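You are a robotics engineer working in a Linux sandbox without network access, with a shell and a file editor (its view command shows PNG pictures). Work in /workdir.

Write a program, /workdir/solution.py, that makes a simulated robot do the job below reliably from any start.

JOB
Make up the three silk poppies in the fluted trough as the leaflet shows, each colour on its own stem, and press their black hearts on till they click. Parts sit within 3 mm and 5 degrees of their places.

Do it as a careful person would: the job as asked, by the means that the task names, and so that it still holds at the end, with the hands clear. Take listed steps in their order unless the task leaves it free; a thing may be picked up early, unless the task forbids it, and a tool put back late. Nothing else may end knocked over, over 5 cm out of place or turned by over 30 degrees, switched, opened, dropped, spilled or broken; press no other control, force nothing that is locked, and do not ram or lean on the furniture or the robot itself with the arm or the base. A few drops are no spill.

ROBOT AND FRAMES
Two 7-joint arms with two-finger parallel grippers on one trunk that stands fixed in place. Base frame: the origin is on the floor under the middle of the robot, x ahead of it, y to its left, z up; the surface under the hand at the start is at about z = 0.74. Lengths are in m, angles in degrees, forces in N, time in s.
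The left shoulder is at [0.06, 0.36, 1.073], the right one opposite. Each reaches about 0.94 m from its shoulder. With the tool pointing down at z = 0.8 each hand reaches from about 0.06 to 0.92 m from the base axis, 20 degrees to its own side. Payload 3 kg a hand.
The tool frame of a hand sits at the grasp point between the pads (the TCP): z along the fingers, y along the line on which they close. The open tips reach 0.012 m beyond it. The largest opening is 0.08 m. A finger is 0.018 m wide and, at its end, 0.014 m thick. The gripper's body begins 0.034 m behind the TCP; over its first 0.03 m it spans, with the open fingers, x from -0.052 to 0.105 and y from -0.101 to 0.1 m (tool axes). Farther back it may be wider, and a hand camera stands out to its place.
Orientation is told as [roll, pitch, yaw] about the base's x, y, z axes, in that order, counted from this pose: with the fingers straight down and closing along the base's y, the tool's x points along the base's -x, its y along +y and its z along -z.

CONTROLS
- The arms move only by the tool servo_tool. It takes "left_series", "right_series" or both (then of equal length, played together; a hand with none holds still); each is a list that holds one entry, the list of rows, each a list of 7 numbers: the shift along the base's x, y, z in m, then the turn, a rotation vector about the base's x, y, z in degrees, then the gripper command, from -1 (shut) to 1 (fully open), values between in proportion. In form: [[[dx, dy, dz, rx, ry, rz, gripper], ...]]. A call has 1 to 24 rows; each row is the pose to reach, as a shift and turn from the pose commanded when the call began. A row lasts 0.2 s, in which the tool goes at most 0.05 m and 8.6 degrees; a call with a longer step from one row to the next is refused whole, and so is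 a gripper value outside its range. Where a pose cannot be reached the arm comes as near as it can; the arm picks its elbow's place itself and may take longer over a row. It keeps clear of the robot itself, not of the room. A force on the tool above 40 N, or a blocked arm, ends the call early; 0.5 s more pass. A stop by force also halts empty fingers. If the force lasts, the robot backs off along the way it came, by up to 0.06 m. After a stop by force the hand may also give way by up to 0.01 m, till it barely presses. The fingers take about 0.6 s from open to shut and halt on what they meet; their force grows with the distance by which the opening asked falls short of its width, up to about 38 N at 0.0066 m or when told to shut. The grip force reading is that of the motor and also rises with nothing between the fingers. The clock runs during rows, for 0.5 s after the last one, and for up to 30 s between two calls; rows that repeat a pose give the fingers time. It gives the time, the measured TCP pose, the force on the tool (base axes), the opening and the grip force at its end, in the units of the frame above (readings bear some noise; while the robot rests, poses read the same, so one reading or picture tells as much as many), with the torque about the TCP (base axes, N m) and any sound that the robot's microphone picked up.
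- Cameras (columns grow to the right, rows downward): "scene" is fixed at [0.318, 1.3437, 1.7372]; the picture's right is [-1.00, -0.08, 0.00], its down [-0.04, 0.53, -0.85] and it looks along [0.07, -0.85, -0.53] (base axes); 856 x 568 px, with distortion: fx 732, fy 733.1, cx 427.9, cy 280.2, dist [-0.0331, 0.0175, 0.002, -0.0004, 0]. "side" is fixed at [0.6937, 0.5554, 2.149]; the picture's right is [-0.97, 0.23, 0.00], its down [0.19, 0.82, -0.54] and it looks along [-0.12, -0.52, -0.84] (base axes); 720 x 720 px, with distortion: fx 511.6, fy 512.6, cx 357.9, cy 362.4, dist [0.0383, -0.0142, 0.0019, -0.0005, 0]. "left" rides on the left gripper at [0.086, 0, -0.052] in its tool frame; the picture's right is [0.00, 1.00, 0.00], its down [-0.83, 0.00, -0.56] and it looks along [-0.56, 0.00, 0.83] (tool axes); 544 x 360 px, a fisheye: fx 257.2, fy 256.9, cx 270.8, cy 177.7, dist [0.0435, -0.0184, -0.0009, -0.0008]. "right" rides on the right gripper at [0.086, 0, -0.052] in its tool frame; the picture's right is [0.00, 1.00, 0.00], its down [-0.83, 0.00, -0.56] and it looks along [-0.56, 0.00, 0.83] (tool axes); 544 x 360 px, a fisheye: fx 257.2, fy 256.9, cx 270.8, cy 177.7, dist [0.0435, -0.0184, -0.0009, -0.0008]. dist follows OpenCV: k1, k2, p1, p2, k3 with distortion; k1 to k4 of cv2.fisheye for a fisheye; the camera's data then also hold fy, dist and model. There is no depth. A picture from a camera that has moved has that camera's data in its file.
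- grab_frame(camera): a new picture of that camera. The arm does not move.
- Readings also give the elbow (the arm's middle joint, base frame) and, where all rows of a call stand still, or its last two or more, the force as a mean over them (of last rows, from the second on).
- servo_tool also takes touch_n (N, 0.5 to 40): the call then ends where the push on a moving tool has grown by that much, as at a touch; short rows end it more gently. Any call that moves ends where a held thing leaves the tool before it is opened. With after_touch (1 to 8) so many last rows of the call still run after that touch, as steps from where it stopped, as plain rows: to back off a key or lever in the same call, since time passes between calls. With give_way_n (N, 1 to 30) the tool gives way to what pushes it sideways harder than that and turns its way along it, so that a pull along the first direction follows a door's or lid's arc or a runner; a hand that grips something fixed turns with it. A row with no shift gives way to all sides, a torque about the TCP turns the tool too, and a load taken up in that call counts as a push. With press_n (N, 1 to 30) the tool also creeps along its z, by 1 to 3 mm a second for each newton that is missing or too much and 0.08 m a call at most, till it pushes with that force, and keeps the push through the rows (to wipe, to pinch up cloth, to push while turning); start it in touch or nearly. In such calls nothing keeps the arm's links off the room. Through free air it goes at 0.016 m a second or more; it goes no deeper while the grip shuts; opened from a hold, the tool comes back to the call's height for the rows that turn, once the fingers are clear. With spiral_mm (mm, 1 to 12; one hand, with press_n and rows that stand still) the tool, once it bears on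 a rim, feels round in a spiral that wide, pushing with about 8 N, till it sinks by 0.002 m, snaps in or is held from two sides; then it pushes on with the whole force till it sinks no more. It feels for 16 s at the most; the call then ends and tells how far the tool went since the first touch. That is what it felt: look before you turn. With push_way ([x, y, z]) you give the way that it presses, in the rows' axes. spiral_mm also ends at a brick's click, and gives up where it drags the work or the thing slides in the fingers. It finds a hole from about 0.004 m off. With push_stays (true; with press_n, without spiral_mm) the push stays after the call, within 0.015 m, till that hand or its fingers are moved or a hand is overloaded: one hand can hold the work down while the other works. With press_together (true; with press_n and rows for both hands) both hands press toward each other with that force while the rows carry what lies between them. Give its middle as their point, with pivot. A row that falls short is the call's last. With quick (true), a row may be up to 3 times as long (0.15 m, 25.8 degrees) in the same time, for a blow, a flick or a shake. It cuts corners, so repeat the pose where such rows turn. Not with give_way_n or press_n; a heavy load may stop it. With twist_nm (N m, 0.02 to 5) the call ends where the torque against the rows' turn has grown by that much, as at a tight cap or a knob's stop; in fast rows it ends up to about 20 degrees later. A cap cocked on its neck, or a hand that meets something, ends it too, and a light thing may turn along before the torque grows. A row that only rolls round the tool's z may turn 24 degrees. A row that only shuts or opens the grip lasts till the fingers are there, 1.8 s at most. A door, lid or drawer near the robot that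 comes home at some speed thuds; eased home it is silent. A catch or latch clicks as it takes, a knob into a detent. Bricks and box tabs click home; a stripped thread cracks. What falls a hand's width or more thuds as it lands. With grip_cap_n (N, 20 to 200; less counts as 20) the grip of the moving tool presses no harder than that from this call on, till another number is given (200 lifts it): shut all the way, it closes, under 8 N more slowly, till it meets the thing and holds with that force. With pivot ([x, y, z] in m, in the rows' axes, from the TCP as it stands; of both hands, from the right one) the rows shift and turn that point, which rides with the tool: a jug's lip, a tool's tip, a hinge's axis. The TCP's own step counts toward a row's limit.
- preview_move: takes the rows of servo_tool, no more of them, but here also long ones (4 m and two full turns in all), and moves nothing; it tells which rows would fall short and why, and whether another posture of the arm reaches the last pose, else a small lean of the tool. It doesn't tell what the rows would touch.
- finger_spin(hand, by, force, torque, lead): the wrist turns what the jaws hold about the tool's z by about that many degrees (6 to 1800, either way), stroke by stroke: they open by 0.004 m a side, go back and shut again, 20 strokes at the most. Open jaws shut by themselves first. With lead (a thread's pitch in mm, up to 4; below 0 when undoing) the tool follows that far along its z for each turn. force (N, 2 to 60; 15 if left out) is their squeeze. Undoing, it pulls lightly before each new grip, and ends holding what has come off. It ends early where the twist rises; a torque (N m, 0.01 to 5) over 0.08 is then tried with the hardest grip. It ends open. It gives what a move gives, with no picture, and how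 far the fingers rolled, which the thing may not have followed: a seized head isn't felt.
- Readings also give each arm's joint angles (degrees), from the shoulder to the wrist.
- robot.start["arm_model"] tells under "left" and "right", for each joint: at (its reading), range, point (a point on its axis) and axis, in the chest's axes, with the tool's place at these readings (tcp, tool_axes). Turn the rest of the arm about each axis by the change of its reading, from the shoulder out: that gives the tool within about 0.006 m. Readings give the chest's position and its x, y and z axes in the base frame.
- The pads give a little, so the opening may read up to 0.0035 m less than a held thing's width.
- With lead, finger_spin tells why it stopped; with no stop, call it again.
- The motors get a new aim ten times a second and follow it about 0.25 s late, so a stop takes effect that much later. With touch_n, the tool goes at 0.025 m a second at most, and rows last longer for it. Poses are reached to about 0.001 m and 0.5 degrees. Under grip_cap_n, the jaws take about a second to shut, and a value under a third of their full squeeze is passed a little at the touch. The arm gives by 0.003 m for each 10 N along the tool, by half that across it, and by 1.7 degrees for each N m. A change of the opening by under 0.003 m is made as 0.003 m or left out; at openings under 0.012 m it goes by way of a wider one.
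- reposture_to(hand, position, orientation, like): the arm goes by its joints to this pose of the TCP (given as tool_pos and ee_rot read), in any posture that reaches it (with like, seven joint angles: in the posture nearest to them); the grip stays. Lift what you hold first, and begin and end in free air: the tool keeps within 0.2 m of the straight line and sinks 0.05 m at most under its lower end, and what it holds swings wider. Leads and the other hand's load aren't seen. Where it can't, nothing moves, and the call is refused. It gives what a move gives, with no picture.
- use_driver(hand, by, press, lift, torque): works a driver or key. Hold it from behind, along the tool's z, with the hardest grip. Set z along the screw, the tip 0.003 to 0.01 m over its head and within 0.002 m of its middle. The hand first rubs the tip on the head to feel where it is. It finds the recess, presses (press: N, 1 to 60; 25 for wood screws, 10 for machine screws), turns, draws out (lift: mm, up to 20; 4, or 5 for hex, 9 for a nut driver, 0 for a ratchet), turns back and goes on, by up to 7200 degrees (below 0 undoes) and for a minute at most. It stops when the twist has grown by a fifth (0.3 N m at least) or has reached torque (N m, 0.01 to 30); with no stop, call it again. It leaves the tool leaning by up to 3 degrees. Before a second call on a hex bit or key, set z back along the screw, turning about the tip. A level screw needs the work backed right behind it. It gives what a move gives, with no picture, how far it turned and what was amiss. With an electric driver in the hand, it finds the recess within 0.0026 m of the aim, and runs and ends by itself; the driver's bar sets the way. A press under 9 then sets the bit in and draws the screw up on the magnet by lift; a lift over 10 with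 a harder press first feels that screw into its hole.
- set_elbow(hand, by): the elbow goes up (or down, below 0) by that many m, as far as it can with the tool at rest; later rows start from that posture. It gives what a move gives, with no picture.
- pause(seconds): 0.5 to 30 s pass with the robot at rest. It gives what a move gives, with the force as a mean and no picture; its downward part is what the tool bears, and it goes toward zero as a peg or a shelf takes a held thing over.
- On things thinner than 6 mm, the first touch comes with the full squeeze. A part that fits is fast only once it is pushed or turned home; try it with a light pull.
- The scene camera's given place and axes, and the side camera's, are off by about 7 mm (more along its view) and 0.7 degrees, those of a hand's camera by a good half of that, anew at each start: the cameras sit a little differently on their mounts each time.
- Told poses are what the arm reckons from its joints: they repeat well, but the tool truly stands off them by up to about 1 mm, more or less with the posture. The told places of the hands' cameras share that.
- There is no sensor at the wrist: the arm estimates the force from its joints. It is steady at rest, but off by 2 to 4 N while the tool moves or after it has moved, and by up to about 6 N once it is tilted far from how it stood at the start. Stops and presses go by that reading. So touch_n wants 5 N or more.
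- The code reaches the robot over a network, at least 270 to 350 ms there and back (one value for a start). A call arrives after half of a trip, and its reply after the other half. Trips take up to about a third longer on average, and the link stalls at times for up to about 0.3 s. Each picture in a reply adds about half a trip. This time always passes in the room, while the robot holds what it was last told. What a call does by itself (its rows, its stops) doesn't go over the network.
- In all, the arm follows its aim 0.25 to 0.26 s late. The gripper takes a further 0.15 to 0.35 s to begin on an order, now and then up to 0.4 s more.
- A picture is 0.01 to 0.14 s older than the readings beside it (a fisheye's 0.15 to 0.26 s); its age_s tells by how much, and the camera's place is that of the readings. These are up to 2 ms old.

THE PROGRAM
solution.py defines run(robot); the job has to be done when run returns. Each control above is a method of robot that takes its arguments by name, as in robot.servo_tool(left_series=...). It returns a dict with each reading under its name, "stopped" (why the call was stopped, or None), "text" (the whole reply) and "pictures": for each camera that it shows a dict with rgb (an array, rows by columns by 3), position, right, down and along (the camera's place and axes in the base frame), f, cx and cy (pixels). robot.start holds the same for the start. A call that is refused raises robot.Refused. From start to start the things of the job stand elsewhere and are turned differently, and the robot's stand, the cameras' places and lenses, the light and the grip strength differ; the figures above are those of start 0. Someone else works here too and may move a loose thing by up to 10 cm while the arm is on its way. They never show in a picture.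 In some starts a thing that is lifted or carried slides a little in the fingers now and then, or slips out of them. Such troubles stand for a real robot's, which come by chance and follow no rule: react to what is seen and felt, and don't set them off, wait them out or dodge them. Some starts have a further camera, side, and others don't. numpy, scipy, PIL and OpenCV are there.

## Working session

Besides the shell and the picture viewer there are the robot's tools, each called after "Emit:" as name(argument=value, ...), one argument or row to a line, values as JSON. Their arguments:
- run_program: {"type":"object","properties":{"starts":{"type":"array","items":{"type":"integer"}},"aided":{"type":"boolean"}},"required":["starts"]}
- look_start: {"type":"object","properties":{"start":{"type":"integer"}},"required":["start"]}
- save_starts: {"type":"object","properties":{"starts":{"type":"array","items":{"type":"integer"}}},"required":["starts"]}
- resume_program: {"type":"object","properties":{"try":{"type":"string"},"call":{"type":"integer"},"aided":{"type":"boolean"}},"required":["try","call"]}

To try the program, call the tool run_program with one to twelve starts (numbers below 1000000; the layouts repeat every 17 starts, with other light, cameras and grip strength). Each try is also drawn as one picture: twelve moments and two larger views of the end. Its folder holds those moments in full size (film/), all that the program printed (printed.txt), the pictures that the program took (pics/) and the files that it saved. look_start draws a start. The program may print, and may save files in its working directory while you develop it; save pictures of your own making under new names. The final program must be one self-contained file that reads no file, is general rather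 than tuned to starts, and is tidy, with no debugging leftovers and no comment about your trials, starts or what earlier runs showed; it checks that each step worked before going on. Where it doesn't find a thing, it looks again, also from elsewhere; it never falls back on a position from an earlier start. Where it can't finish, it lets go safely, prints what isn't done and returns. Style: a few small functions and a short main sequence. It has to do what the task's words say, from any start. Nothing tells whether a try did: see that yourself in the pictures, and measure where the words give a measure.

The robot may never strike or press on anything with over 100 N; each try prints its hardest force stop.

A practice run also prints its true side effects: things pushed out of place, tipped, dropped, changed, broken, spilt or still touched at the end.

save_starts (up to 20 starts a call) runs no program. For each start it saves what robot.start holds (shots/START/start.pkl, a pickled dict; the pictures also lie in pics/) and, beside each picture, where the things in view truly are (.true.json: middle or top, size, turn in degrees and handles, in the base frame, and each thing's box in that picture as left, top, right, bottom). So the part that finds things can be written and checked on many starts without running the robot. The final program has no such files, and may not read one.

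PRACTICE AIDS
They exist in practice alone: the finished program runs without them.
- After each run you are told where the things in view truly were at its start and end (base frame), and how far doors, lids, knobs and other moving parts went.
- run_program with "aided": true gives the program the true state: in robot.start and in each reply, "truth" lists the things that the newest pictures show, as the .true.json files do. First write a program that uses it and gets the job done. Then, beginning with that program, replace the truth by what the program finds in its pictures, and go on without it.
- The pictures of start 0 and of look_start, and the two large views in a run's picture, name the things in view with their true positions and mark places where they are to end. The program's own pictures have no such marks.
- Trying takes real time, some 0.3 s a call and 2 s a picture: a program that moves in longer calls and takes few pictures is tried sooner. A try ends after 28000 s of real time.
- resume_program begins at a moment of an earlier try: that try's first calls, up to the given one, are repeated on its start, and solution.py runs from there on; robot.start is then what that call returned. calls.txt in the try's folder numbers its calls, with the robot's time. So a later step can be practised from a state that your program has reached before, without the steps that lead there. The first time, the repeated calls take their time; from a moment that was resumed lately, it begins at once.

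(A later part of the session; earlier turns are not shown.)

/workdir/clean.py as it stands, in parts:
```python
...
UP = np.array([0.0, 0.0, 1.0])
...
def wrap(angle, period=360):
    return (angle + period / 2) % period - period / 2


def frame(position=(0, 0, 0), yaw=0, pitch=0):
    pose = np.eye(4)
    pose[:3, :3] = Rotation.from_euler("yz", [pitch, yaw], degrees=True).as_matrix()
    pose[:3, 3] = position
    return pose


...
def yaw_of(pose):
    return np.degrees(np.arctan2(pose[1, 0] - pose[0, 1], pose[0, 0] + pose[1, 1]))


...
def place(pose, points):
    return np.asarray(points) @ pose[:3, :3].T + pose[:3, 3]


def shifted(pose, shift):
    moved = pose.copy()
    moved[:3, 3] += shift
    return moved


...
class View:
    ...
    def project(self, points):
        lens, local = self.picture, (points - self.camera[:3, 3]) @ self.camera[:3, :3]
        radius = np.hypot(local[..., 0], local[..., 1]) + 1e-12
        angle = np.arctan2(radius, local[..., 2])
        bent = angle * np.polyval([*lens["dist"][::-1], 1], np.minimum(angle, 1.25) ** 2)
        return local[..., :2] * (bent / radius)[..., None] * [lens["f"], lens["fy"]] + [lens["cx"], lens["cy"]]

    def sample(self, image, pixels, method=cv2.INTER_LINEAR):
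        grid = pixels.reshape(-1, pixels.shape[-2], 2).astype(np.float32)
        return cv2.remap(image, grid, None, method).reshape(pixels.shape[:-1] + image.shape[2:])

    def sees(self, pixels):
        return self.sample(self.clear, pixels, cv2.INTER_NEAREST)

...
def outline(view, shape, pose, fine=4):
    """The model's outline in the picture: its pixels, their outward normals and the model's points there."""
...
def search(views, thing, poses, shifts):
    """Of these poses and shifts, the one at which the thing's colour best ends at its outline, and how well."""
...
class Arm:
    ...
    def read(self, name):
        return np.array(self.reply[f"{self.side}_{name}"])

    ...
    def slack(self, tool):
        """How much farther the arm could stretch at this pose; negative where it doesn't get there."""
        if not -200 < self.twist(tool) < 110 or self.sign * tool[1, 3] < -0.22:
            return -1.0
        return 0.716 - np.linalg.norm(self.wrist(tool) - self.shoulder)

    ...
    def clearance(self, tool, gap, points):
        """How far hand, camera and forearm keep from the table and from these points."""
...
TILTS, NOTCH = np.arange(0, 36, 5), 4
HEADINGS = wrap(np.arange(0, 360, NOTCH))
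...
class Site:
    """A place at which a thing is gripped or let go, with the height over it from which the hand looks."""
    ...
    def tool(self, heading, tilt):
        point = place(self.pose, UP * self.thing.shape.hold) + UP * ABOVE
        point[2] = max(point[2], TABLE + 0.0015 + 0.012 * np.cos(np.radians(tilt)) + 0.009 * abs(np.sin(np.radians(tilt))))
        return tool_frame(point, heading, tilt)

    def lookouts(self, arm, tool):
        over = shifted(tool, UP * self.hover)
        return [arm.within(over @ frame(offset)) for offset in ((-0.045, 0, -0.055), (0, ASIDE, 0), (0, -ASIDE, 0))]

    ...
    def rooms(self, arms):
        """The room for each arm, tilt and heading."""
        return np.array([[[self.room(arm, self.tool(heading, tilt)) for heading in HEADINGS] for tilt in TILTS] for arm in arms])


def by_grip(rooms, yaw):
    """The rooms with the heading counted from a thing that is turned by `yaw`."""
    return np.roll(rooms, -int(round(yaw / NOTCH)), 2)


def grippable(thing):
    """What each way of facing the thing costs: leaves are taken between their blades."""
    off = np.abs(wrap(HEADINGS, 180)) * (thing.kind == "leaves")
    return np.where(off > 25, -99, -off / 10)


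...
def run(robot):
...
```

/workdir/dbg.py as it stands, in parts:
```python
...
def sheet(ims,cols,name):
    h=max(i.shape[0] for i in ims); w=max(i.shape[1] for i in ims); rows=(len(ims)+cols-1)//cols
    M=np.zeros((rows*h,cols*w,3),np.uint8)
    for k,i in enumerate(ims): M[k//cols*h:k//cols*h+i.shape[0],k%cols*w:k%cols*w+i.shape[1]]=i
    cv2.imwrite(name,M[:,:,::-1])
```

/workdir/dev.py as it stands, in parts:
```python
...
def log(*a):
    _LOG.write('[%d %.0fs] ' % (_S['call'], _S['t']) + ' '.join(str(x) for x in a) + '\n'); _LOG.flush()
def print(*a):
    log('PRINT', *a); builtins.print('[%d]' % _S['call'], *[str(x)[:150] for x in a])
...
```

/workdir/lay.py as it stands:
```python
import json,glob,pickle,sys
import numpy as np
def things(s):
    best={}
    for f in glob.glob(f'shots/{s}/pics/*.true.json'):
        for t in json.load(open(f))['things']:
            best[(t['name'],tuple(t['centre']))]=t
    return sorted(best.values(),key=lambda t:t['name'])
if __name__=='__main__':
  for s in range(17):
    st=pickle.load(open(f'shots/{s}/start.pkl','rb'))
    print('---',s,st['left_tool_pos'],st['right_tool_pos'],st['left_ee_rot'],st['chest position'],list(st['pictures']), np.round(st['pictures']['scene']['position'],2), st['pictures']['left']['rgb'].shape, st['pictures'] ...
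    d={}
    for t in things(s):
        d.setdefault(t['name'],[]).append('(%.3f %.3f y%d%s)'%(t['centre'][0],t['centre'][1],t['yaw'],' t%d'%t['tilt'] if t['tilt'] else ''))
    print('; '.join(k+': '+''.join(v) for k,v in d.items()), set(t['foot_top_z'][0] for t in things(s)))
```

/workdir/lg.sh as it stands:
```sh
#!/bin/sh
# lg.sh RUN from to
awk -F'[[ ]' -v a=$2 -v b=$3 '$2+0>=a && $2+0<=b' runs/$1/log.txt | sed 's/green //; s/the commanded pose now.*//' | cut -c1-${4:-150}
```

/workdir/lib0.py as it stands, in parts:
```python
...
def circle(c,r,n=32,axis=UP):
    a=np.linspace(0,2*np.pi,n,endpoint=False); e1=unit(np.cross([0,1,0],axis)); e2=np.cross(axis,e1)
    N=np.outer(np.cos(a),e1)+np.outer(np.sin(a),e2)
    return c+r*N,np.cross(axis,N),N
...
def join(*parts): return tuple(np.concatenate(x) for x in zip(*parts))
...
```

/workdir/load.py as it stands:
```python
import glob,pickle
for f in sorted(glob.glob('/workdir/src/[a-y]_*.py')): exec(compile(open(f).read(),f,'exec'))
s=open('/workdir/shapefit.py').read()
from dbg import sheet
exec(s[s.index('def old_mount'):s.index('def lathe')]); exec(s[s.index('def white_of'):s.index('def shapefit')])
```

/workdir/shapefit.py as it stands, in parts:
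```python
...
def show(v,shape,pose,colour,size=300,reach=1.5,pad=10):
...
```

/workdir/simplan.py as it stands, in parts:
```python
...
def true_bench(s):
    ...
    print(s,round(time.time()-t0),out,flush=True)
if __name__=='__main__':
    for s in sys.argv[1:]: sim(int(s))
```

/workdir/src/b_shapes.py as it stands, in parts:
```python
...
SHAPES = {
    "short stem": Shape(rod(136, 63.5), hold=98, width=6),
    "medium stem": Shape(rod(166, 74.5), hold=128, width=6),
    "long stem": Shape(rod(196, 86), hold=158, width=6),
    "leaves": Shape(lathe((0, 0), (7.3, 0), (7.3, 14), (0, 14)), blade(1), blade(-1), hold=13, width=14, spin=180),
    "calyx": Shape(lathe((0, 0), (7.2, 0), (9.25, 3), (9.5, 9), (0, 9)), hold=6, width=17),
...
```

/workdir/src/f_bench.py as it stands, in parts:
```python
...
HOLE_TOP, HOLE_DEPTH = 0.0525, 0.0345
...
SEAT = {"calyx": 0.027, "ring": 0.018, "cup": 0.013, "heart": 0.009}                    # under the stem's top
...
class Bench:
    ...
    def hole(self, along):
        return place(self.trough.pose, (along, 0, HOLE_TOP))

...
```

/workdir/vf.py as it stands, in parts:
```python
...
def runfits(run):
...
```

```bash
cd /workdir; cat o1.txt o2.txt
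```

```text
0 123  | st l18,22 l24,24 l24,24 | le l18,16 l7,22 l8,20 | ca r22,22 l24,24 l24,24 | ri r23,22 r22,22 !!(0.88,-0.16) | cu r24,22 r24,24 r23,21
1 119  | st l14,13 l23,23 l24,24 | le l24,24>r22,22 l23,23 l17,22 | ca r15,21 l23,23 l24,24 | ri r24,23 r8,21 r20,21 | cu r23,21 r24,24 l23,22
2 140  | st l18,22 l24,24 l24,24 | le l22,17 l11,23 l7,22 | ca r24,24 l24,24 l19,22 | ri r23,23 r24,23 r21,23>l22,21 | cu r24,23 r24,24 l23,22
3 148  | st l18,22 l24,24 l24,23 | le l24,23 l22,23 l22,23 | ca l24,23 l24,24 l24,23 | ri r22,23 r24,24 r21,16 | cu r24,24 r24,23 r22,14
4 122  | st l18,16 l24,24 l24,24 | le l22,16 l17,18 l14,23 | ca r21,22 l24,24 l11,23 | ri r23,23 r24,22 r22,21 | cu r24,23 r24,24 r23,21
5 145  | st l18,22 l24,24 l24,24 | le l24,23 l23,23 !!(0.81,0.08) | ca l24,24 l24,24 l24,24 | ri !!(0.87,-0.19) r24,23 r22,20 | cu r24,22 r22,24 r23,21
6 141  | st l18,22 l24,24 l24,24 | le l22,16 l17,16 l8,22 | ca r24,24 l24,24 l18,22 | ri r22,24 r20,21 r17,12 | cu r24,22 l24,24 r24,24>l23,21
7 164  | st l18,22 l24,24 l24,23 | le l23,23 l19,19 l24,22 | ca l24,23 l24,24 l24,23 | ri r23,23 r23,24 r21,24>l22,21 | cu r24,23 r24,23 r24,24>l23,21
9 160  | st l18,22 l24,24 l24,23 | le l24,23 l23,23 l10,23 | ca l24,23 l24,24 l21,23 | ri r23,23 r11,23 r22,16 | cu r23,23 r24,24 l22,21
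10 156  | st l18,22 l24,24 l24,23 | le l18,20 l23,22 !!(0.88,0.03) | ca l24,23 l24,24 l23,23 | ri r23,24 r18,24 r24,24>l22,21 | cu r24,23 r23,24 r24,24>l23,22
11 153  | st l18,22 l24,24 l24,24 | le l22,20 l21,23 l20,21 | ca l24,21 l23,24 l24,24 | ri r22,23 r21,23 r22,20 | cu r23,22 r24,23 r23,21
12 171  | st l18,22 l24,24 l24,23 | le l23,21 l23,22 l10,22>l23,22 | ca r24,24 l24,24 l24,23 | ri r23,23 r23,23 r22,24>l22,21 | cu r24,24 r24,24 r24,24>l23,21
13 125  | st l18,22 l24,24 l24,24 | le l11,18 l11,21 !!(0.84,0.09) | ca r23,24 l24,24 l24,24 | ri r21,24 r22,23 r22,13 | cu r24,23 r24,24 r21,12
14 144  | st l18,22 l24,24 l24,23 | le l24,23 l23,23 l10,22 | ca l24,23 l24,24 l18,22 | ri r24,24 !!(0.86,-0.15) r21,16 | cu r24,24 r21,23 r24,17
15 142  | st l18,22 l24,24 l24,24 | le l19,17 l24,23 l18,22 | ca r23,23 l24,24 l23,24 | ri r23,22 r22,23 r21,20 | cu r24,22 r24,24 r23,21
16 132  | st l18,22 l24,24 l24,24 | le l23,20 l23,23 l13,23 | ca l23,21 l23,24 l21,24 | ri r4,23 r23,23 !!(0.85,-0.15) | cu r24,22 r23,23 r23,19
```

```bash
cd /workdir; cat > t4.py <<'E'
from simplan import *
AW={0:[(0.88,-0.16)],5:[(0.81,0.08),(0.87,-0.19)],10:[(0.88,0.03)],13:[(0.84,0.09)],14:[(0.86,-0.15)],16:[(0.85,-0.15)]}
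def draw(b,s):
    im=np.full((300,520,3),255,np.uint8); px=lambda p:np.c_[260-p[:,1]*520,300-(p[:,0]-0.53)*520].astype(int)
    for x in np.arange(0.6,1.1,0.1): cv2.line(im,tuple(px(np.array([[x,1]]))[0].tolist()),tuple(px(np.array([[x,-1]]))[0].tolist()),(220,220,220))
    for t in [b.trough,b.rack,b.leaflet,*b.loose]:
        if t.pose is None: continue
        for u,v in px(place(t.pose,t.shape.points)): cv2.circle(im,(int(u),int(v)),0,dict(green=(0,140,0),red=(0,0,255),blue=(255,0,0),cream=(0,160,200),white=(150,150,150))[t.colour],-1)
    cv2.putText(im,str(s),(5,25),0,0.8,(0,0,0),2); return im
def best_room(b,th):
    site=Site(b,th,th.pose); r=by_grip(site.rooms(b.arms),yaw_of(th.pose))+grippable(th); i=np.unravel_index(r.argmax(),r.shape)
    return r.max(),b.arms[i[0]].side[0],TILTS[i[1]],wrap(HEADINGS[i[2]]+yaw_of(th.pose))
def stand(b):
    for f in b.flowers:
        st=[t for t in b.loose if t.kind==f.stem][0]; st.pose=frame(b.hole(f.along)-UP*HOLE_DEPTH)
if __name__=='__main__':
  if sys.argv[1]=='draw':
    ims=[draw(true_bench(s),s) for s in AW]; cv2.imwrite('v/o.png',np.vstack([np.hstack(ims[:3]),np.hstack(ims[3:])]))
  else:
   for s in map(int,sys.argv[1:]):
    for p in AW[s]:
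        b=true_bench(s); th=min([t for t in b.loose if t.pose is not None],key=lambda t:np.linalg.norm(t.pose[:2,3]-p)); P0=b.trough.pose.copy(); out=''
        b.loose=[t for t in b.loose if t is th or 'stem' in t.kind]
        for dx,dy in ((-0.04,0),(-0.03,0.03),(-0.03,-0.03),(-0.07,0),(-0.1,0)):
            b.trough.pose=shifted(P0,(dx,dy,0)); stand(b); out+=' (%d,%d): %.0f %s t%d h%d'%(dx*100,dy*100,*best_room(b,th))
        print(s,th.kind,out,flush=True)
E
export OMP_NUM_THREADS=1; python3 t4.py draw; (python3 t4.py 0 5 10 > o1.txt &  python3 t4.py 13 14 16 > o2.txt; wait); cat o1.txt o2.txt
```

```text
0 ring  (-4,0): 0 r t35 h13 (-3,3): 3 r t30 h21 (-3,-3): 0 r t35 h13 (-7,0): 1 r t30 h61 (-10,0): 12 r t30 h61
5 leaves  (-4,0): 3 l t5 h-45 (-3,3): 0 l t5 h-69 (-3,-3): 13 l t30 h-89 (-7,0): 20 l t15 h-81 (-10,0): 23 l t15 h-69
5 ring  (-4,0): 16 r t20 h51 (-3,3): 22 r t20 h43 (-3,-3): 13 r t30 h59 (-7,0): 22 r t20 h43 (-10,0): 23 r t20 h27
10 leaves  (-4,0): -99 l t0 h-68 (-3,3): -99 l t0 h-68 (-3,-3): -99 l t0 h-68 (-7,0): -99 l t0 h-68 (-10,0): -99 l t0 h-68
13 leaves  (-4,0): -1 l t30 h-80 (-3,3): -1 l t30 h-80 (-3,-3): -1 l t30 h-80 (-7,0): -1 l t30 h-80 (-10,0): -1 l t30 h-80
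14 ring  (-4,0): 14 r t15 h61 (-3,3): 14 r t20 h61 (-3,-3): 12 r t20 h69 (-7,0): 16 r t15 h53 (-10,0): 21 r t15 h49
16 ring  (-4,0): 0 r t20 h80 (-3,3): 1 r t25 h8 (-3,-3): 0 r t15 h76 (-7,0): 16 r t25 h80 (-10,0): 22 r t20 h64
```

View /workdir/v/o.png

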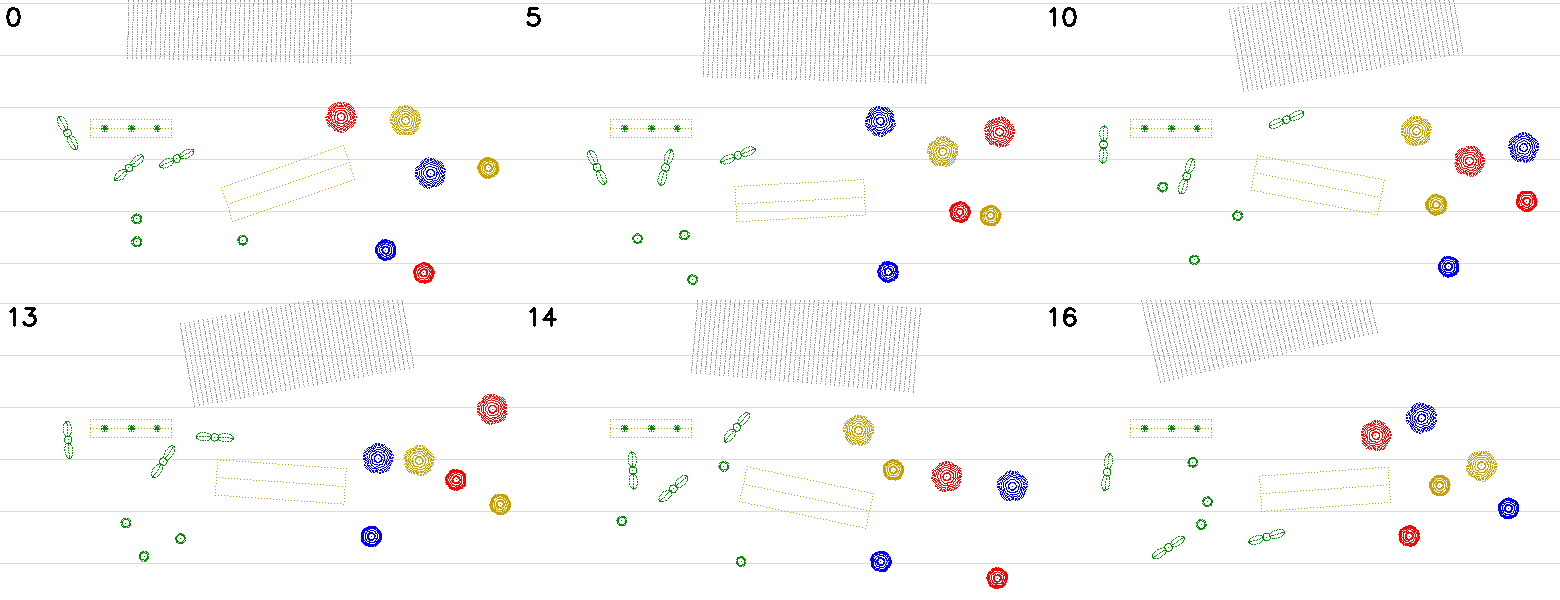

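```bash
cd /workdir; export OMP_NUM_THREADS=1; python3 - <<'E'
from t4 import *
import cProfile,pstats
b=true_bench(0); th=[t for t in b.loose if t.kind=='ring'][0]; site=Site(b,th,th.pose); print(len(site.points))
cProfile.run('site.rooms(b.arms)','/tmp/p'); pstats.Stats('/tmp/p').sort_stats('cumtime').print_stats(14)
E
```

```text
2786
Wed Dec 30 02:19:22 2026    /tmp/p

         473507 function calls (471833 primitive calls) in 1.182 seconds

   Ordered by: cumulative time
   List reduced from 79 to 14 due to restriction <14>

   ncalls  tottime  percall  cumtime  percall filename:lineno(function)
        1    0.000    0.000    1.181    1.181 {built-in method builtins.exec}
        1    0.000    0.000    1.181    1.181 <string>:1(<module>)
        1    0.003    0.003    1.181    1.181 /workdir/src/g_plan.py:45(rooms)
     1440    0.008    0.000    1.114    0.001 /workdir/src/g_plan.py:30(room)
4230/2556    0.002    0.000    0.852    0.000 {built-in method builtins.min}
     2232    0.002    0.000    0.850    0.000 /workdir/src/g_plan.py:35(<genexpr>)
     1674    0.345    0.000    0.848    0.001 /workdir/src/e_arm.py:115(clearance)
    21304    0.280    0.000    0.280    0.000 {method 'reduce' of 'numpy.ufunc' objects}
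      558    0.006    0.000    0.170    0.000 /workdir/src/g_plan.py:26(lookouts)
     1674    0.012    0.000    0.131    0.000 /workdir/src/e_arm.py:110(within)
     4554    0.010    0.000    0.130    0.000 /workdir/src/e_arm.py:104(slack)
     1674    0.001    0.000    0.114    0.000 {method 'sum' of 'numpy.ndarray' objects}
```

```bash
cd /workdir; cat > t5.py <<'E'
from t4 import *
def raw(b,th,look=True):
    site=Site(b,th,th.pose); res={}
    for arm in b.arms:
      for t in range(-50,36,5):
        for h in range(-180,180,6):
            T=site.tool(h,t); sl=min(arm.slack(T),arm.slack(shifted(T,UP*0.035)))
            if sl<0: continue
            d=abs(wrap(h-yaw_of(th.pose),180)); gap=site.gap; k='hi' if t<0 else 'lo'
            if th.kind=='leaves':
                k+=' d%d'%(25 if d<=25 else 45 if d<=45 else 60 if d<=60 else 90); gap=0.03 if d<=25 else 0.055 if d<=45 else 0.07 if d<=60 else 0.08
            c=min(arm.clearance(p,gap,site.points) for p in [T,*site.lookouts(arm,T)[1:]*look])*1000
            if c>res.get(k,(0,))[0]: res[k]=(round(min(c,30)),arm.side[0],t,h,round(sl*1000))
    return res
if __name__=='__main__':
  for s in map(int,sys.argv[1:]):
    for p in AW[s]:
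        b=true_bench(s); th=min([t for t in b.loose if t.pose is not None],key=lambda t:np.linalg.norm(t.pose[:2,3]-p)); P0=b.trough.pose.copy()
        for dx,dy,w in ((0,0,0),(-0.035,0,0),(-0.07,0,0)):
            b.trough.pose=shifted(P0,(dx,dy,0))@frame(yaw=w); print(s,th.kind,dx,dy,w,'; '.join('%s %s'%(k,' '.join(map(str,v))) for k,v in sorted(raw(b,th).items())),flush=True)
E
export OMP_NUM_THREADS=1; (python3 t5.py 0 5 10 > o1.txt &  python3 t5.py 13 14 16 > o2.txt; wait); cat o1.txt o2.txt
```

```text
0 ring 0 0 0 
0 ring -0.035 0 0 hi 21 r -20 -156 5; lo 10 r 20 30 4
0 ring -0.07 0 0 hi 30 r -25 162 7; lo 28 r 25 42 9
5 leaves 0 0 0 hi d60 3 l -5 -126 2; hi d90 8 l -5 -132 4; lo d60 3 l 5 54 2; lo d90 5 l 5 42 5
5 leaves -0.035 0 0 hi d25 2 l -30 90 21; hi d45 10 l -25 78 3; hi d60 17 l -5 -126 2; hi d90 30 l -5 -156 9; lo d25 1 l 25 -90 19; lo d45 5 l 15 -102 2; lo d60 16 l 5 54 2; lo d90 13 l 5 48 4
5 leaves -0.07 0 0 hi d25 25 l -15 90 12; hi d45 26 l -20 78 3; hi d60 28 l -15 -126 8; hi d90 30 r -30 -138 3; lo d25 24 l 10 -84 11; lo d45 18 l 5 -96 2; lo d60 30 l 10 54 5; lo d90 30 l 10 48 9
5 ring 0 0 0 hi 30 r -15 156 1; lo 30 r 15 24 9
5 ring -0.035 0 0 hi 30 r -15 156 1; lo 30 r 25 30 29
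5 ring -0.07 0 0 hi 30 r -15 156 1; lo 30 r 25 30 29
10 leaves 0 0 0 
10 leaves -0.035 0 0 hi d45 8 l -40 156 2; hi d60 10 l -40 168 1; hi d90 8 l -40 174 0
10 leaves -0.07 0 0 hi d45 8 l -40 156 2; hi d60 5 l -40 162 2
13 leaves 0 0 0 
13 leaves -0.035 0 0 hi d60 11 l -20 -150 4; hi d90 13 l -15 -168 6
13 leaves -0.07 0 0 hi d60 29 l -25 -144 5; hi d90 25 l -30 -156 23; lo d45 6 l 15 -54 4; lo d60 1 l 25 36 5; lo d90 1 l 30 -6 41
14 ring 0 0 0 hi 30 r -10 174 2; lo 15 r 10 30 3
14 ring -0.035 0 0 hi 30 r -10 174 2; lo 29 r 10 12 4
14 ring -0.07 0 0 hi 30 r -10 174 2; lo 30 r 15 6 17
16 ring 0 0 0 hi 4 r -10 144 1
16 ring -0.035 0 0 hi 30 r -10 156 5; lo 12 r 10 30 11
16 ring -0.07 0 0 hi 30 r -10 156 5; lo 29 r 10 -36 1
```

```bash
cd /workdir
python3 - <<'E'
import re,glob,collections
import numpy as np
S=collections.defaultdict(list)
for f in glob.glob('/workdir/runs/024_*/log.txt'):
    for l in open(f):
        m=re.search(r'\] +(locate|grip|SEAT) (.*?) (?:(\d) \[|dz).*share ([\d.]+)',l)
        if m: S[m[1],m[2].replace('green ',''),m[3] if m[1]=='grip' and m[3]=='1' else ''].append(float(m[4]))
for k in sorted(S): v=np.array(S[k]); print(*k,len(v),'min %.2f p20 %.2f med %.2f'%(v.min(),np.percentile(v,20),np.median(v)))
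E
grep -h PRINT runs/024_*/log.txt | sed 's/.*PRINT //' | cut -c1-80 | sort | uniq -c
```

```text
SEAT black heart  10 min 0.60 p20 0.77 med 0.81
SEAT blue cup  5 min 0.49 p20 0.53 med 0.54
SEAT blue ring  6 min 0.72 p20 0.78 med 0.79
SEAT calyx  18 min 0.66 p20 0.71 med 0.81
SEAT cream cup  8 min 0.33 p20 0.38 med 0.53
SEAT cream ring  6 min 0.73 p20 0.75 med 0.83
SEAT leaves  27 min 0.56 p20 0.70 med 0.74
SEAT long stem  6 min 0.78 p20 0.81 med 0.83
SEAT medium stem  6 min 0.70 p20 0.70 med 0.74
SEAT red cup  7 min 0.51 p20 0.51 med 0.56
SEAT red ring  5 min 0.81 p20 0.82 med 0.84
SEAT short stem  6 min 0.65 p20 0.67 med 0.70
grip black heart  30 min 0.56 p20 0.78 med 0.86
grip black heart 1 16 min 0.66 p20 0.92 med 0.94
grip blue cup  10 min 0.53 p20 0.61 med 0.66
grip blue cup 1 5 min 0.51 p20 0.57 med 0.64
grip blue ring  14 min 0.63 p20 0.67 med 0.70
grip blue ring 1 6 min 0.53 p20 0.59 med 0.65
grip calyx  36 min 0.86 p20 0.93 med 0.94
grip calyx 1 18 min 0.68 p20 0.91 med 0.93
grip cream cup  12 min 0.58 p20 0.62 med 0.68
grip cream cup 1 5 min 0.61 p20 0.63 med 0.71
grip cream ring  11 min 0.22 p20 0.60 med 0.66
grip cream ring 1 8 min 0.17 p20 0.51 med 0.57
grip leaves  42 min 0.46 p20 0.51 med 0.59
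grip leaves 1 24 min 0.40 p20 0.63 med 0.74
grip long stem  20 min 0.82 p20 0.84 med 0.87
grip long stem 1 6 min 0.87 p20 0.88 med 0.90
grip medium stem  18 min 0.82 p20 0.84 med 0.89
grip medium stem 1 7 min 0.73 p20 0.76 med 0.87
grip red cup  10 min 0.60 p20 0.66 med 0.70
grip red cup 1 11 min 0.56 p20 0.58 med 0.63
grip red ring  10 min 0.54 p20 0.67 med 0.71
grip red ring 1 11 min 0.51 p20 0.66 med 0.75
grip short stem  20 min 0.79 p20 0.81 med 0.83
grip short stem 1 6 min 0.73 p20 0.76 med 0.78
locate black heart  15 min 0.65 p20 0.74 med 0.85
locate blue cup  5 min 0.64 p20 0.69 med 0.71
locate blue ring  6 min 0.72 p20 0.74 med 0.80
locate calyx  18 min 0.71 p20 0.82 med 0.87
locate cream cup  5 min 0.70 p20 0.76 med 0.83
locate cream ring  7 min 0.66 p20 0.75 med 0.84
locate leaves  22 min 0.31 p20 0.75 med 0.81
locate long stem  6 min 0.83 p20 0.87 med 0.88
locate medium stem  7 min 0.57 p20 0.79 med 0.88
locate red cup  8 min 0.78 p20 0.80 med 0.85
locate red ring  8 min 0.63 p20 0.68 med 0.76
locate short stem  6 min 0.74 p20 0.81 med 0.82
locate tip for calyx  36 min 0.52 p20 0.69 med 0.79
locate tip for cup  22 min 0.76 p20 0.86 med 0.92
locate tip for heart  20 min 0.30 p20 0.46 med 0.60
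locate tip for leaves  39 min 0.30 p20 0.42 med 0.75
locate tip for ring  35 min 0.33 p20 0.46 med 0.67
locate white eyelet  58 min 0.78 p20 0.94 med 0.99
locate yellow tip for cup  10 min 0.82 p20 0.85 med 0.89
locate yellow tip for heart  6 min 0.42 p20 0.49 med 0.57
      1 Not finished: the heart of the blue poppy is not in place
      1 Not finished: the heart of the cream poppy is not in place
      2 Not finished: the heart of the red poppy is not in place
      1 Not finished: the ring of the cream poppy is not in place
      1 blue poppy, heart: the black heart has not stayed in its place
      2 blue poppy, heart: the black heart is not to be seen
      4 blue poppy, heart: the green tip for heart is not where it was
      1 blue poppy, heart: the left arm stopped: stopped in row 9 (left hand): the held 
      1 blue poppy, heart: the right arm stopped: stopped in row 8 (right hand): the hel
      1 blue poppy, leaves: the fingers did not close on the green leaves
      1 blue poppy, ring: the right arm stopped: stopped in row 8 (right hand): the forc
      1 cream poppy, calyx: the green calyx is not where it was
      1 cream poppy, heart: the black heart does not go in
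      7 cream poppy, heart: the heart has not clicked
      8 cream poppy, heart: the left arm fell short
      1 cream poppy, heart: the left arm stopped: stopped in row 5 (left hand): the held
      1 cream poppy, ring: the cream ring has left the fingers
      5 cream poppy, ring: the cream ring is not to be seen
      3 cream poppy, ring: the cream ring is not where it was
      1 cream poppy, ring: the cream ring sits too badly in the fingers
      1 cream poppy, ring: the right arm stopped: stopped in row 14 (right hand): the he
      1 cream poppy, ring: there is no room to take the cream ring to its place
     20 red poppy, heart: the heart has not clicked
      3 red poppy, leaves: the green tip for leaves is not where it was
```

```bash
cd /workdir; python3 - <<'E'
from vf import *
for run in ('024_start1','024_start3','024_start6','024_start7','024_start12','024_start9'):
    F,name=runfits(run); L=open(f'runs/{run}/log.txt').read().split('\n')
    for l in L:
        if 'PRINT' in l and any(k in l for k in ('leaves is not','ring is not where','badly','stayed','does not go')):
            c=int(l[1:].split()[0]); print(run,l[:90],[(i,f['kind'][:9],round(f['share'],2)) for i,f in enumerate(F) if c-(8 if 'stayed' in l else 0)<=f['call']<=c][-3:])
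E
python3 - <<'E'
import subprocess
from vf import *
F,name=runfits('024_start1'); i=[i for i,f in enumerate(F) if f['call']==227][-1]
subprocess.run(['python3','vf.py','024_start1',str(i)],env=dict(os.environ,SZ='480'))
E
```

```text
024_start1 [227 388s] PRINT red poppy, leaves: the green tip for leaves is not where it was [(97, 'leaves', np.float64(0.53)), (98, 'leaves', np.float64(0.55)), (99, 'tip for l', np.float64(0.29))]
024_start1 [248 430s] PRINT red poppy, leaves: the green tip for leaves is not where it was [(105, 'leaves', np.float64(0.55)), (106, 'leaves', np.float64(0.56)), (107, 'tip for l', np.float64(0.27))]
024_start1 [269 471s] PRINT red poppy, leaves: the green tip for leaves is not where it was [(113, 'leaves', np.float64(0.5)), (114, 'leaves', np.float64(0.47)), (115, 'tip for l', np.float64(0.3))]
024_start3 [354 607s] PRINT cream poppy, ring: the cream ring is not where it was [(170, 'ring', np.float64(0.21)), (171, 'ring', np.float64(0.19)), (172, 'ring', np.float64(0.3))]
024_start3 [374 652s] PRINT cream poppy, ring: the cream ring is not where it was [(175, 'ring', np.float64(0.11)), (176, 'ring', np.float64(0.13)), (177, 'ring', np.float64(0.13))]
024_start3 [696 1210s] PRINT cream poppy, heart: the black heart does not go in []
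024_start6 [388 702s] PRINT cream poppy, ring: the cream ring sits too badly in the fingers [(161, 'ring', np.float64(0.2)), (162, 'ring', np.float64(0.2)), (163, 'tip for r', np.float64(0.58))]
024_start7 [521 978s] PRINT blue poppy, heart: the black heart has not stayed in its place [(261, 'crown', np.float64(0.3)), (262, 'crown', np.float64(1.0)), (263, 'crown', np.float64(0.23))]
024_start9 [348 665s] PRINT cream poppy, ring: the cream ring is not where it was [(136, 'ring', np.float64(0.11)), (137, 'ring', np.float64(0.11)), (138, 'ring', np.float64(0.12))]
```

View /workdir/v/o.png

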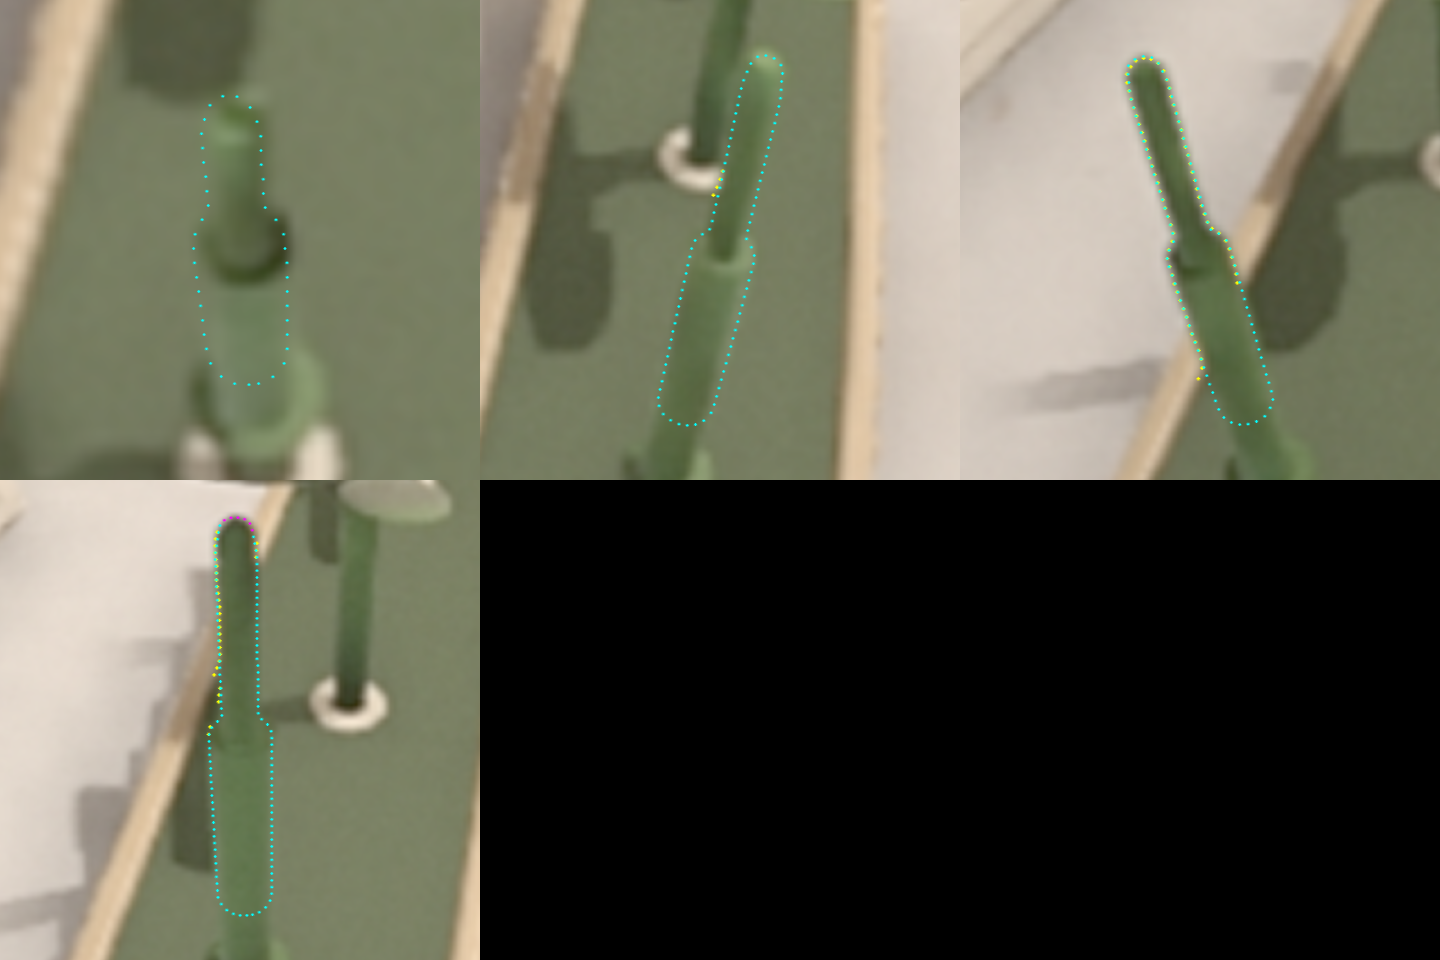

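```bash
cd /workdir; python3 - <<'E'
from vf import *
def sh(v,P):
    s=np.log((cv2.GaussianBlur(v.rgb,(0,0),.9)+4)/(v.white+4)).astype(np.float32); px=v.project(P)[None]; q=v.sample(s,px)[0][v.sees(px)[0]>0]
    return np.c_[q[:,0]-q[:,1],q[:,2]-q[:,1],q.mean(1)]
for run in ('024_start1','024_start3','024_start6','024_start7','024_start12','024_start9'):
    F,name=runfits(run); A=[];B=[]
    for f in [f for f in F if f['kind']=='tip for leaves' and len(f['views'])==3][:3]:
        for v in f['get'](): A.append(sh(v,f['out'][:3,3]-np.outer(np.linspace(.003,.05,30),UP)))
    for f in [f for f in F if f['kind']=='eyelet' and len(f['views'])==3][:3]:
        a=np.linspace(0,6.28,30)
        for v in f['get'](): B.append(sh(v,f['out'][:3,3]+0.018*np.c_[np.cos(a),np.sin(a),0*a]))
    A,B=np.concatenate(A),np.concatenate(B)
    print(run,'stem r',np.percentile(A[:,0],[10,50,90]).round(2),'b',np.percentile(A[:,1],[10,50,90]).round(2),'| foam r',np.percentile(B[:,0],[10,50,90]).round(2),'b',np.percentile(B[:,1],[10,50,90]).round(2))
ims=[]
for run,i,k in (('024_start3',172,(0,1,2)),('024_start3',177,(0,1)),('024_start6',162,(0,2)),('024_start7',262,(0,))):
    F,name=runfits(run); f=F[i]; vs=f['get']()
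    ims+=[show(vs[j],SHAPES[f['kind']],f['out'],f['colour'],360) for j in k]
    print(run,i,f['pose'][:3,3].round(4),f['out'][:3,3].round(4))
sheet(ims,4,'v/o.png')
E
```

```text
024_start1 stem r [-0.34 -0.29 -0.2 ] b [-0.6  -0.52 -0.36] | foam r [-0.18 -0.17 -0.14] b [-0.37 -0.31 -0.29]
024_start3 stem r [-0.33 -0.3  -0.26] b [-0.65 -0.59 -0.48] | foam r [-0.18 -0.17 -0.11] b [-0.43 -0.3  -0.29]
024_start6 stem r [-0.32 -0.29 -0.25] b [-0.61 -0.57 -0.48] | foam r [-0.18 -0.17 -0.13] b [-0.4  -0.3  -0.29]
024_start7 stem r [-0.34 -0.31 -0.23] b [-0.61 -0.54 -0.4 ] | foam r [-0.18 -0.17 -0.12] b [-0.4  -0.3  -0.28]
024_start12 stem r [-0.38 -0.35 -0.32] b [-0.66 -0.63 -0.56] | foam r [-0.18 -0.16 -0.15] b [-0.38 -0.32 -0.29]
024_start9 stem r [-0.36 -0.31 -0.27] b [-0.7  -0.63 -0.53] | foam r [-0.19 -0.17 -0.15] b [-0.37 -0.31 -0.29]
024_start3 172 [ 0.8394 -0.4467  0.7409] [ 0.8404 -0.4481  0.7389]
024_start3 177 [0.87   0.3238 0.7412] [0.8705 0.3237 0.7411]
024_start6 162 [ 0.0026 -0.0002 -0.0208] [ 0.0027 -0.0003 -0.0209]
024_start7 262 [ 0.7124 -0.1162  0.919 ] [ 0.7125 -0.1152  0.9215]
```

View /workdir/v/o.png

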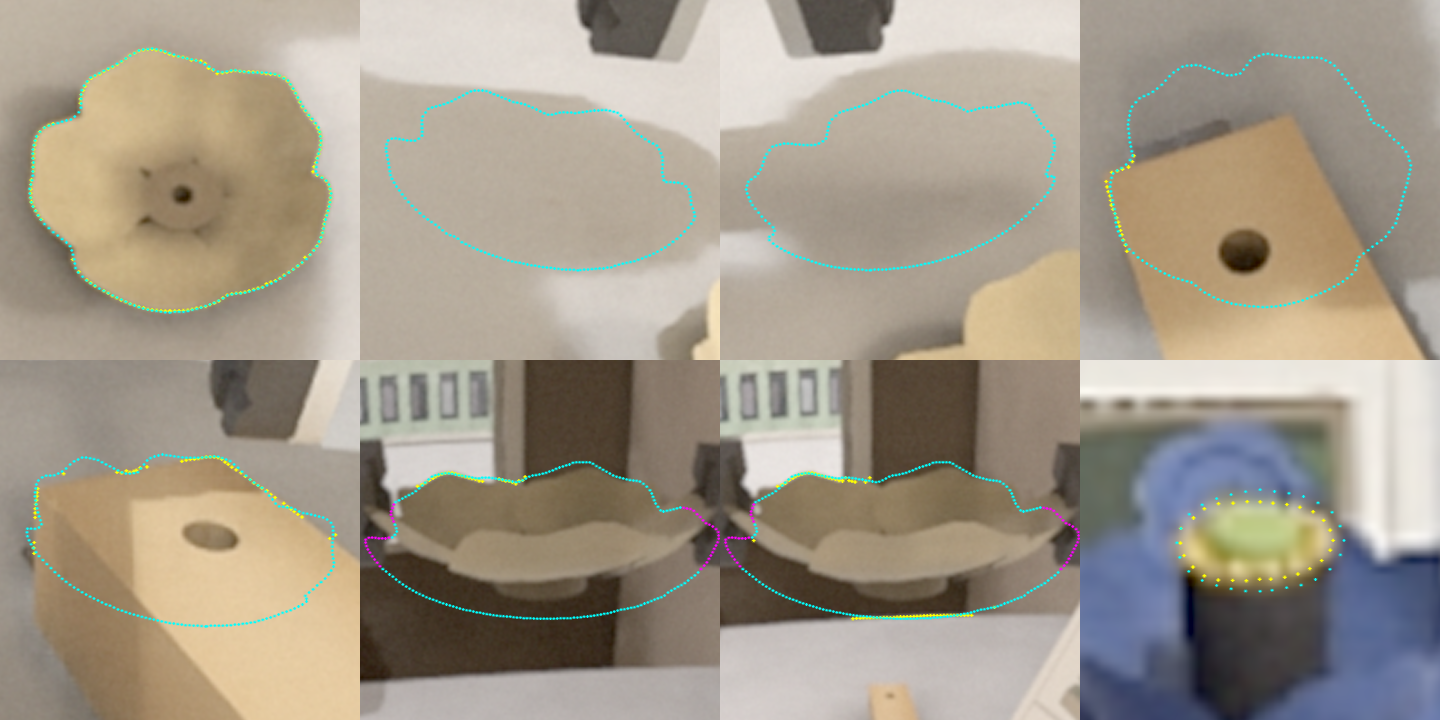

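```bash
cd /workdir; ./lg.sh 024_start6 366 388 150 | grep -v SURVEY; python3 - <<'E'
from vf import *
def chroma(v):
    s=np.log((cv2.GaussianBlur(v.rgb,(0,0),.9)+4)/(v.white+4)).astype(np.float32); return np.dstack([s[...,0]-s[...,1],s[...,2]-s[...,1],s.mean(-1)])
ins=[];outs=[]
for run in ('024_start1','024_start3','024_start6','024_start7','024_start12','024_start9'):
    F,name=runfits(run); seen=set()
    for f in F:
        if f['colour']=='cream' and f['kind'] in('ring','cup') and f['share']>0.5 and (f['call'],f['who']) not in seen:
            seen.add((f['call'],f['who']))
            for v in f['get']():
                px,n,_=outline(v,SHAPES[f['kind']],f['out']); c=chroma(v); ok=(v.sees((px-3*n)[None])*v.sees((px+4*n)[None]))[0]>0
                ins.append(v.sample(c,(px-3*n)[None])[0][ok]); outs.append(v.sample(c,(px+4*n)[None])[0][ok])
I,O=np.concatenate(ins),np.concatenate(outs); pickle.dump((I,O),open('/tmp/io.pkl','wb'))
im=np.zeros((600,1200,3),np.uint8)
for k,(ax,lo,hi) in enumerate(((1,-0.8,0.2),(2,-2.2,0.5))):
    for ch,D in ((1,I),(2,O)):
        H=np.histogram2d(D[:,ax],D[:,0],bins=150,range=((lo,hi),(-0.3,0.7)))[0]; im[:,600*k:600*k+600,ch]=cv2.resize(np.clip(np.log1p(H)*55,0,255).astype(np.uint8),(600,600),interpolation=0)
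    for r in np.arange(-0.2,0.7,0.1): cv2.putText(im,'%.1f'%r,(600*k+int((r+.3)*600)-12,595),0,0.4,(255,255,255)); cv2.line(im,(600*k+int((r+.3)*600),0),(600*k+int((r+.3)*600),600),(70,70,70))
    for r in np.linspace(lo,hi,11): y=int((r-lo)/(hi-lo)*600); cv2.putText(im,'%.2f'%r,(600*k,y),0,0.4,(255,255,255)); cv2.line(im,(600*k,y),(600*k+600,y),(70,70,70))
cv2.imwrite('v/o.png',im)
E
```

```text
[366 660s]    lag -0.2 F [-1.2, 0.4, 0.4]
[367 662s]   PECK blue ring (-1.2, 0)
[371 669s]   SEAT blue ring dz -0.1 share 0.72 yaw err -0.1
[371 669s] PICK cream ring right [894.0, -431.5, 740.1] y36.3 l0.0 h-4 t20 room 23
[377 686s]   locate cream ring 3 [897.9, -430.2, 739.8] y-33.8 l0.0 d [4.0, 1.3, -0.3] share 0.66
[381 691s]   grip cream ring 1 [0.5, -0.1, -17.5] rot[-0.0, -0.2, -29.2] d [0.0, -0.1, 0.1] share 0.58 gap 55.0 sag 0.5
[382 694s]  DROP [782.5, -44.5, 938.0] y53.4 l0.0 h83 t20 room 22
[388 702s]   grip cream ring 3 [0.5, -0.4, -17.2] rot[0.2, -0.1, -28.9] d [0.0, -0.2, 0.3] share 0.22 gap 55.0 sag -0.1
[388 702s]   locate tip for ring 3 [781.2, -44.1, 952.7] y0.0 l0.0 d [-1.3, 0.4, -1.3] share 0.58
[388 702s] PRINT cream poppy, ring: the cream ring sits too badly in the fingers
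```

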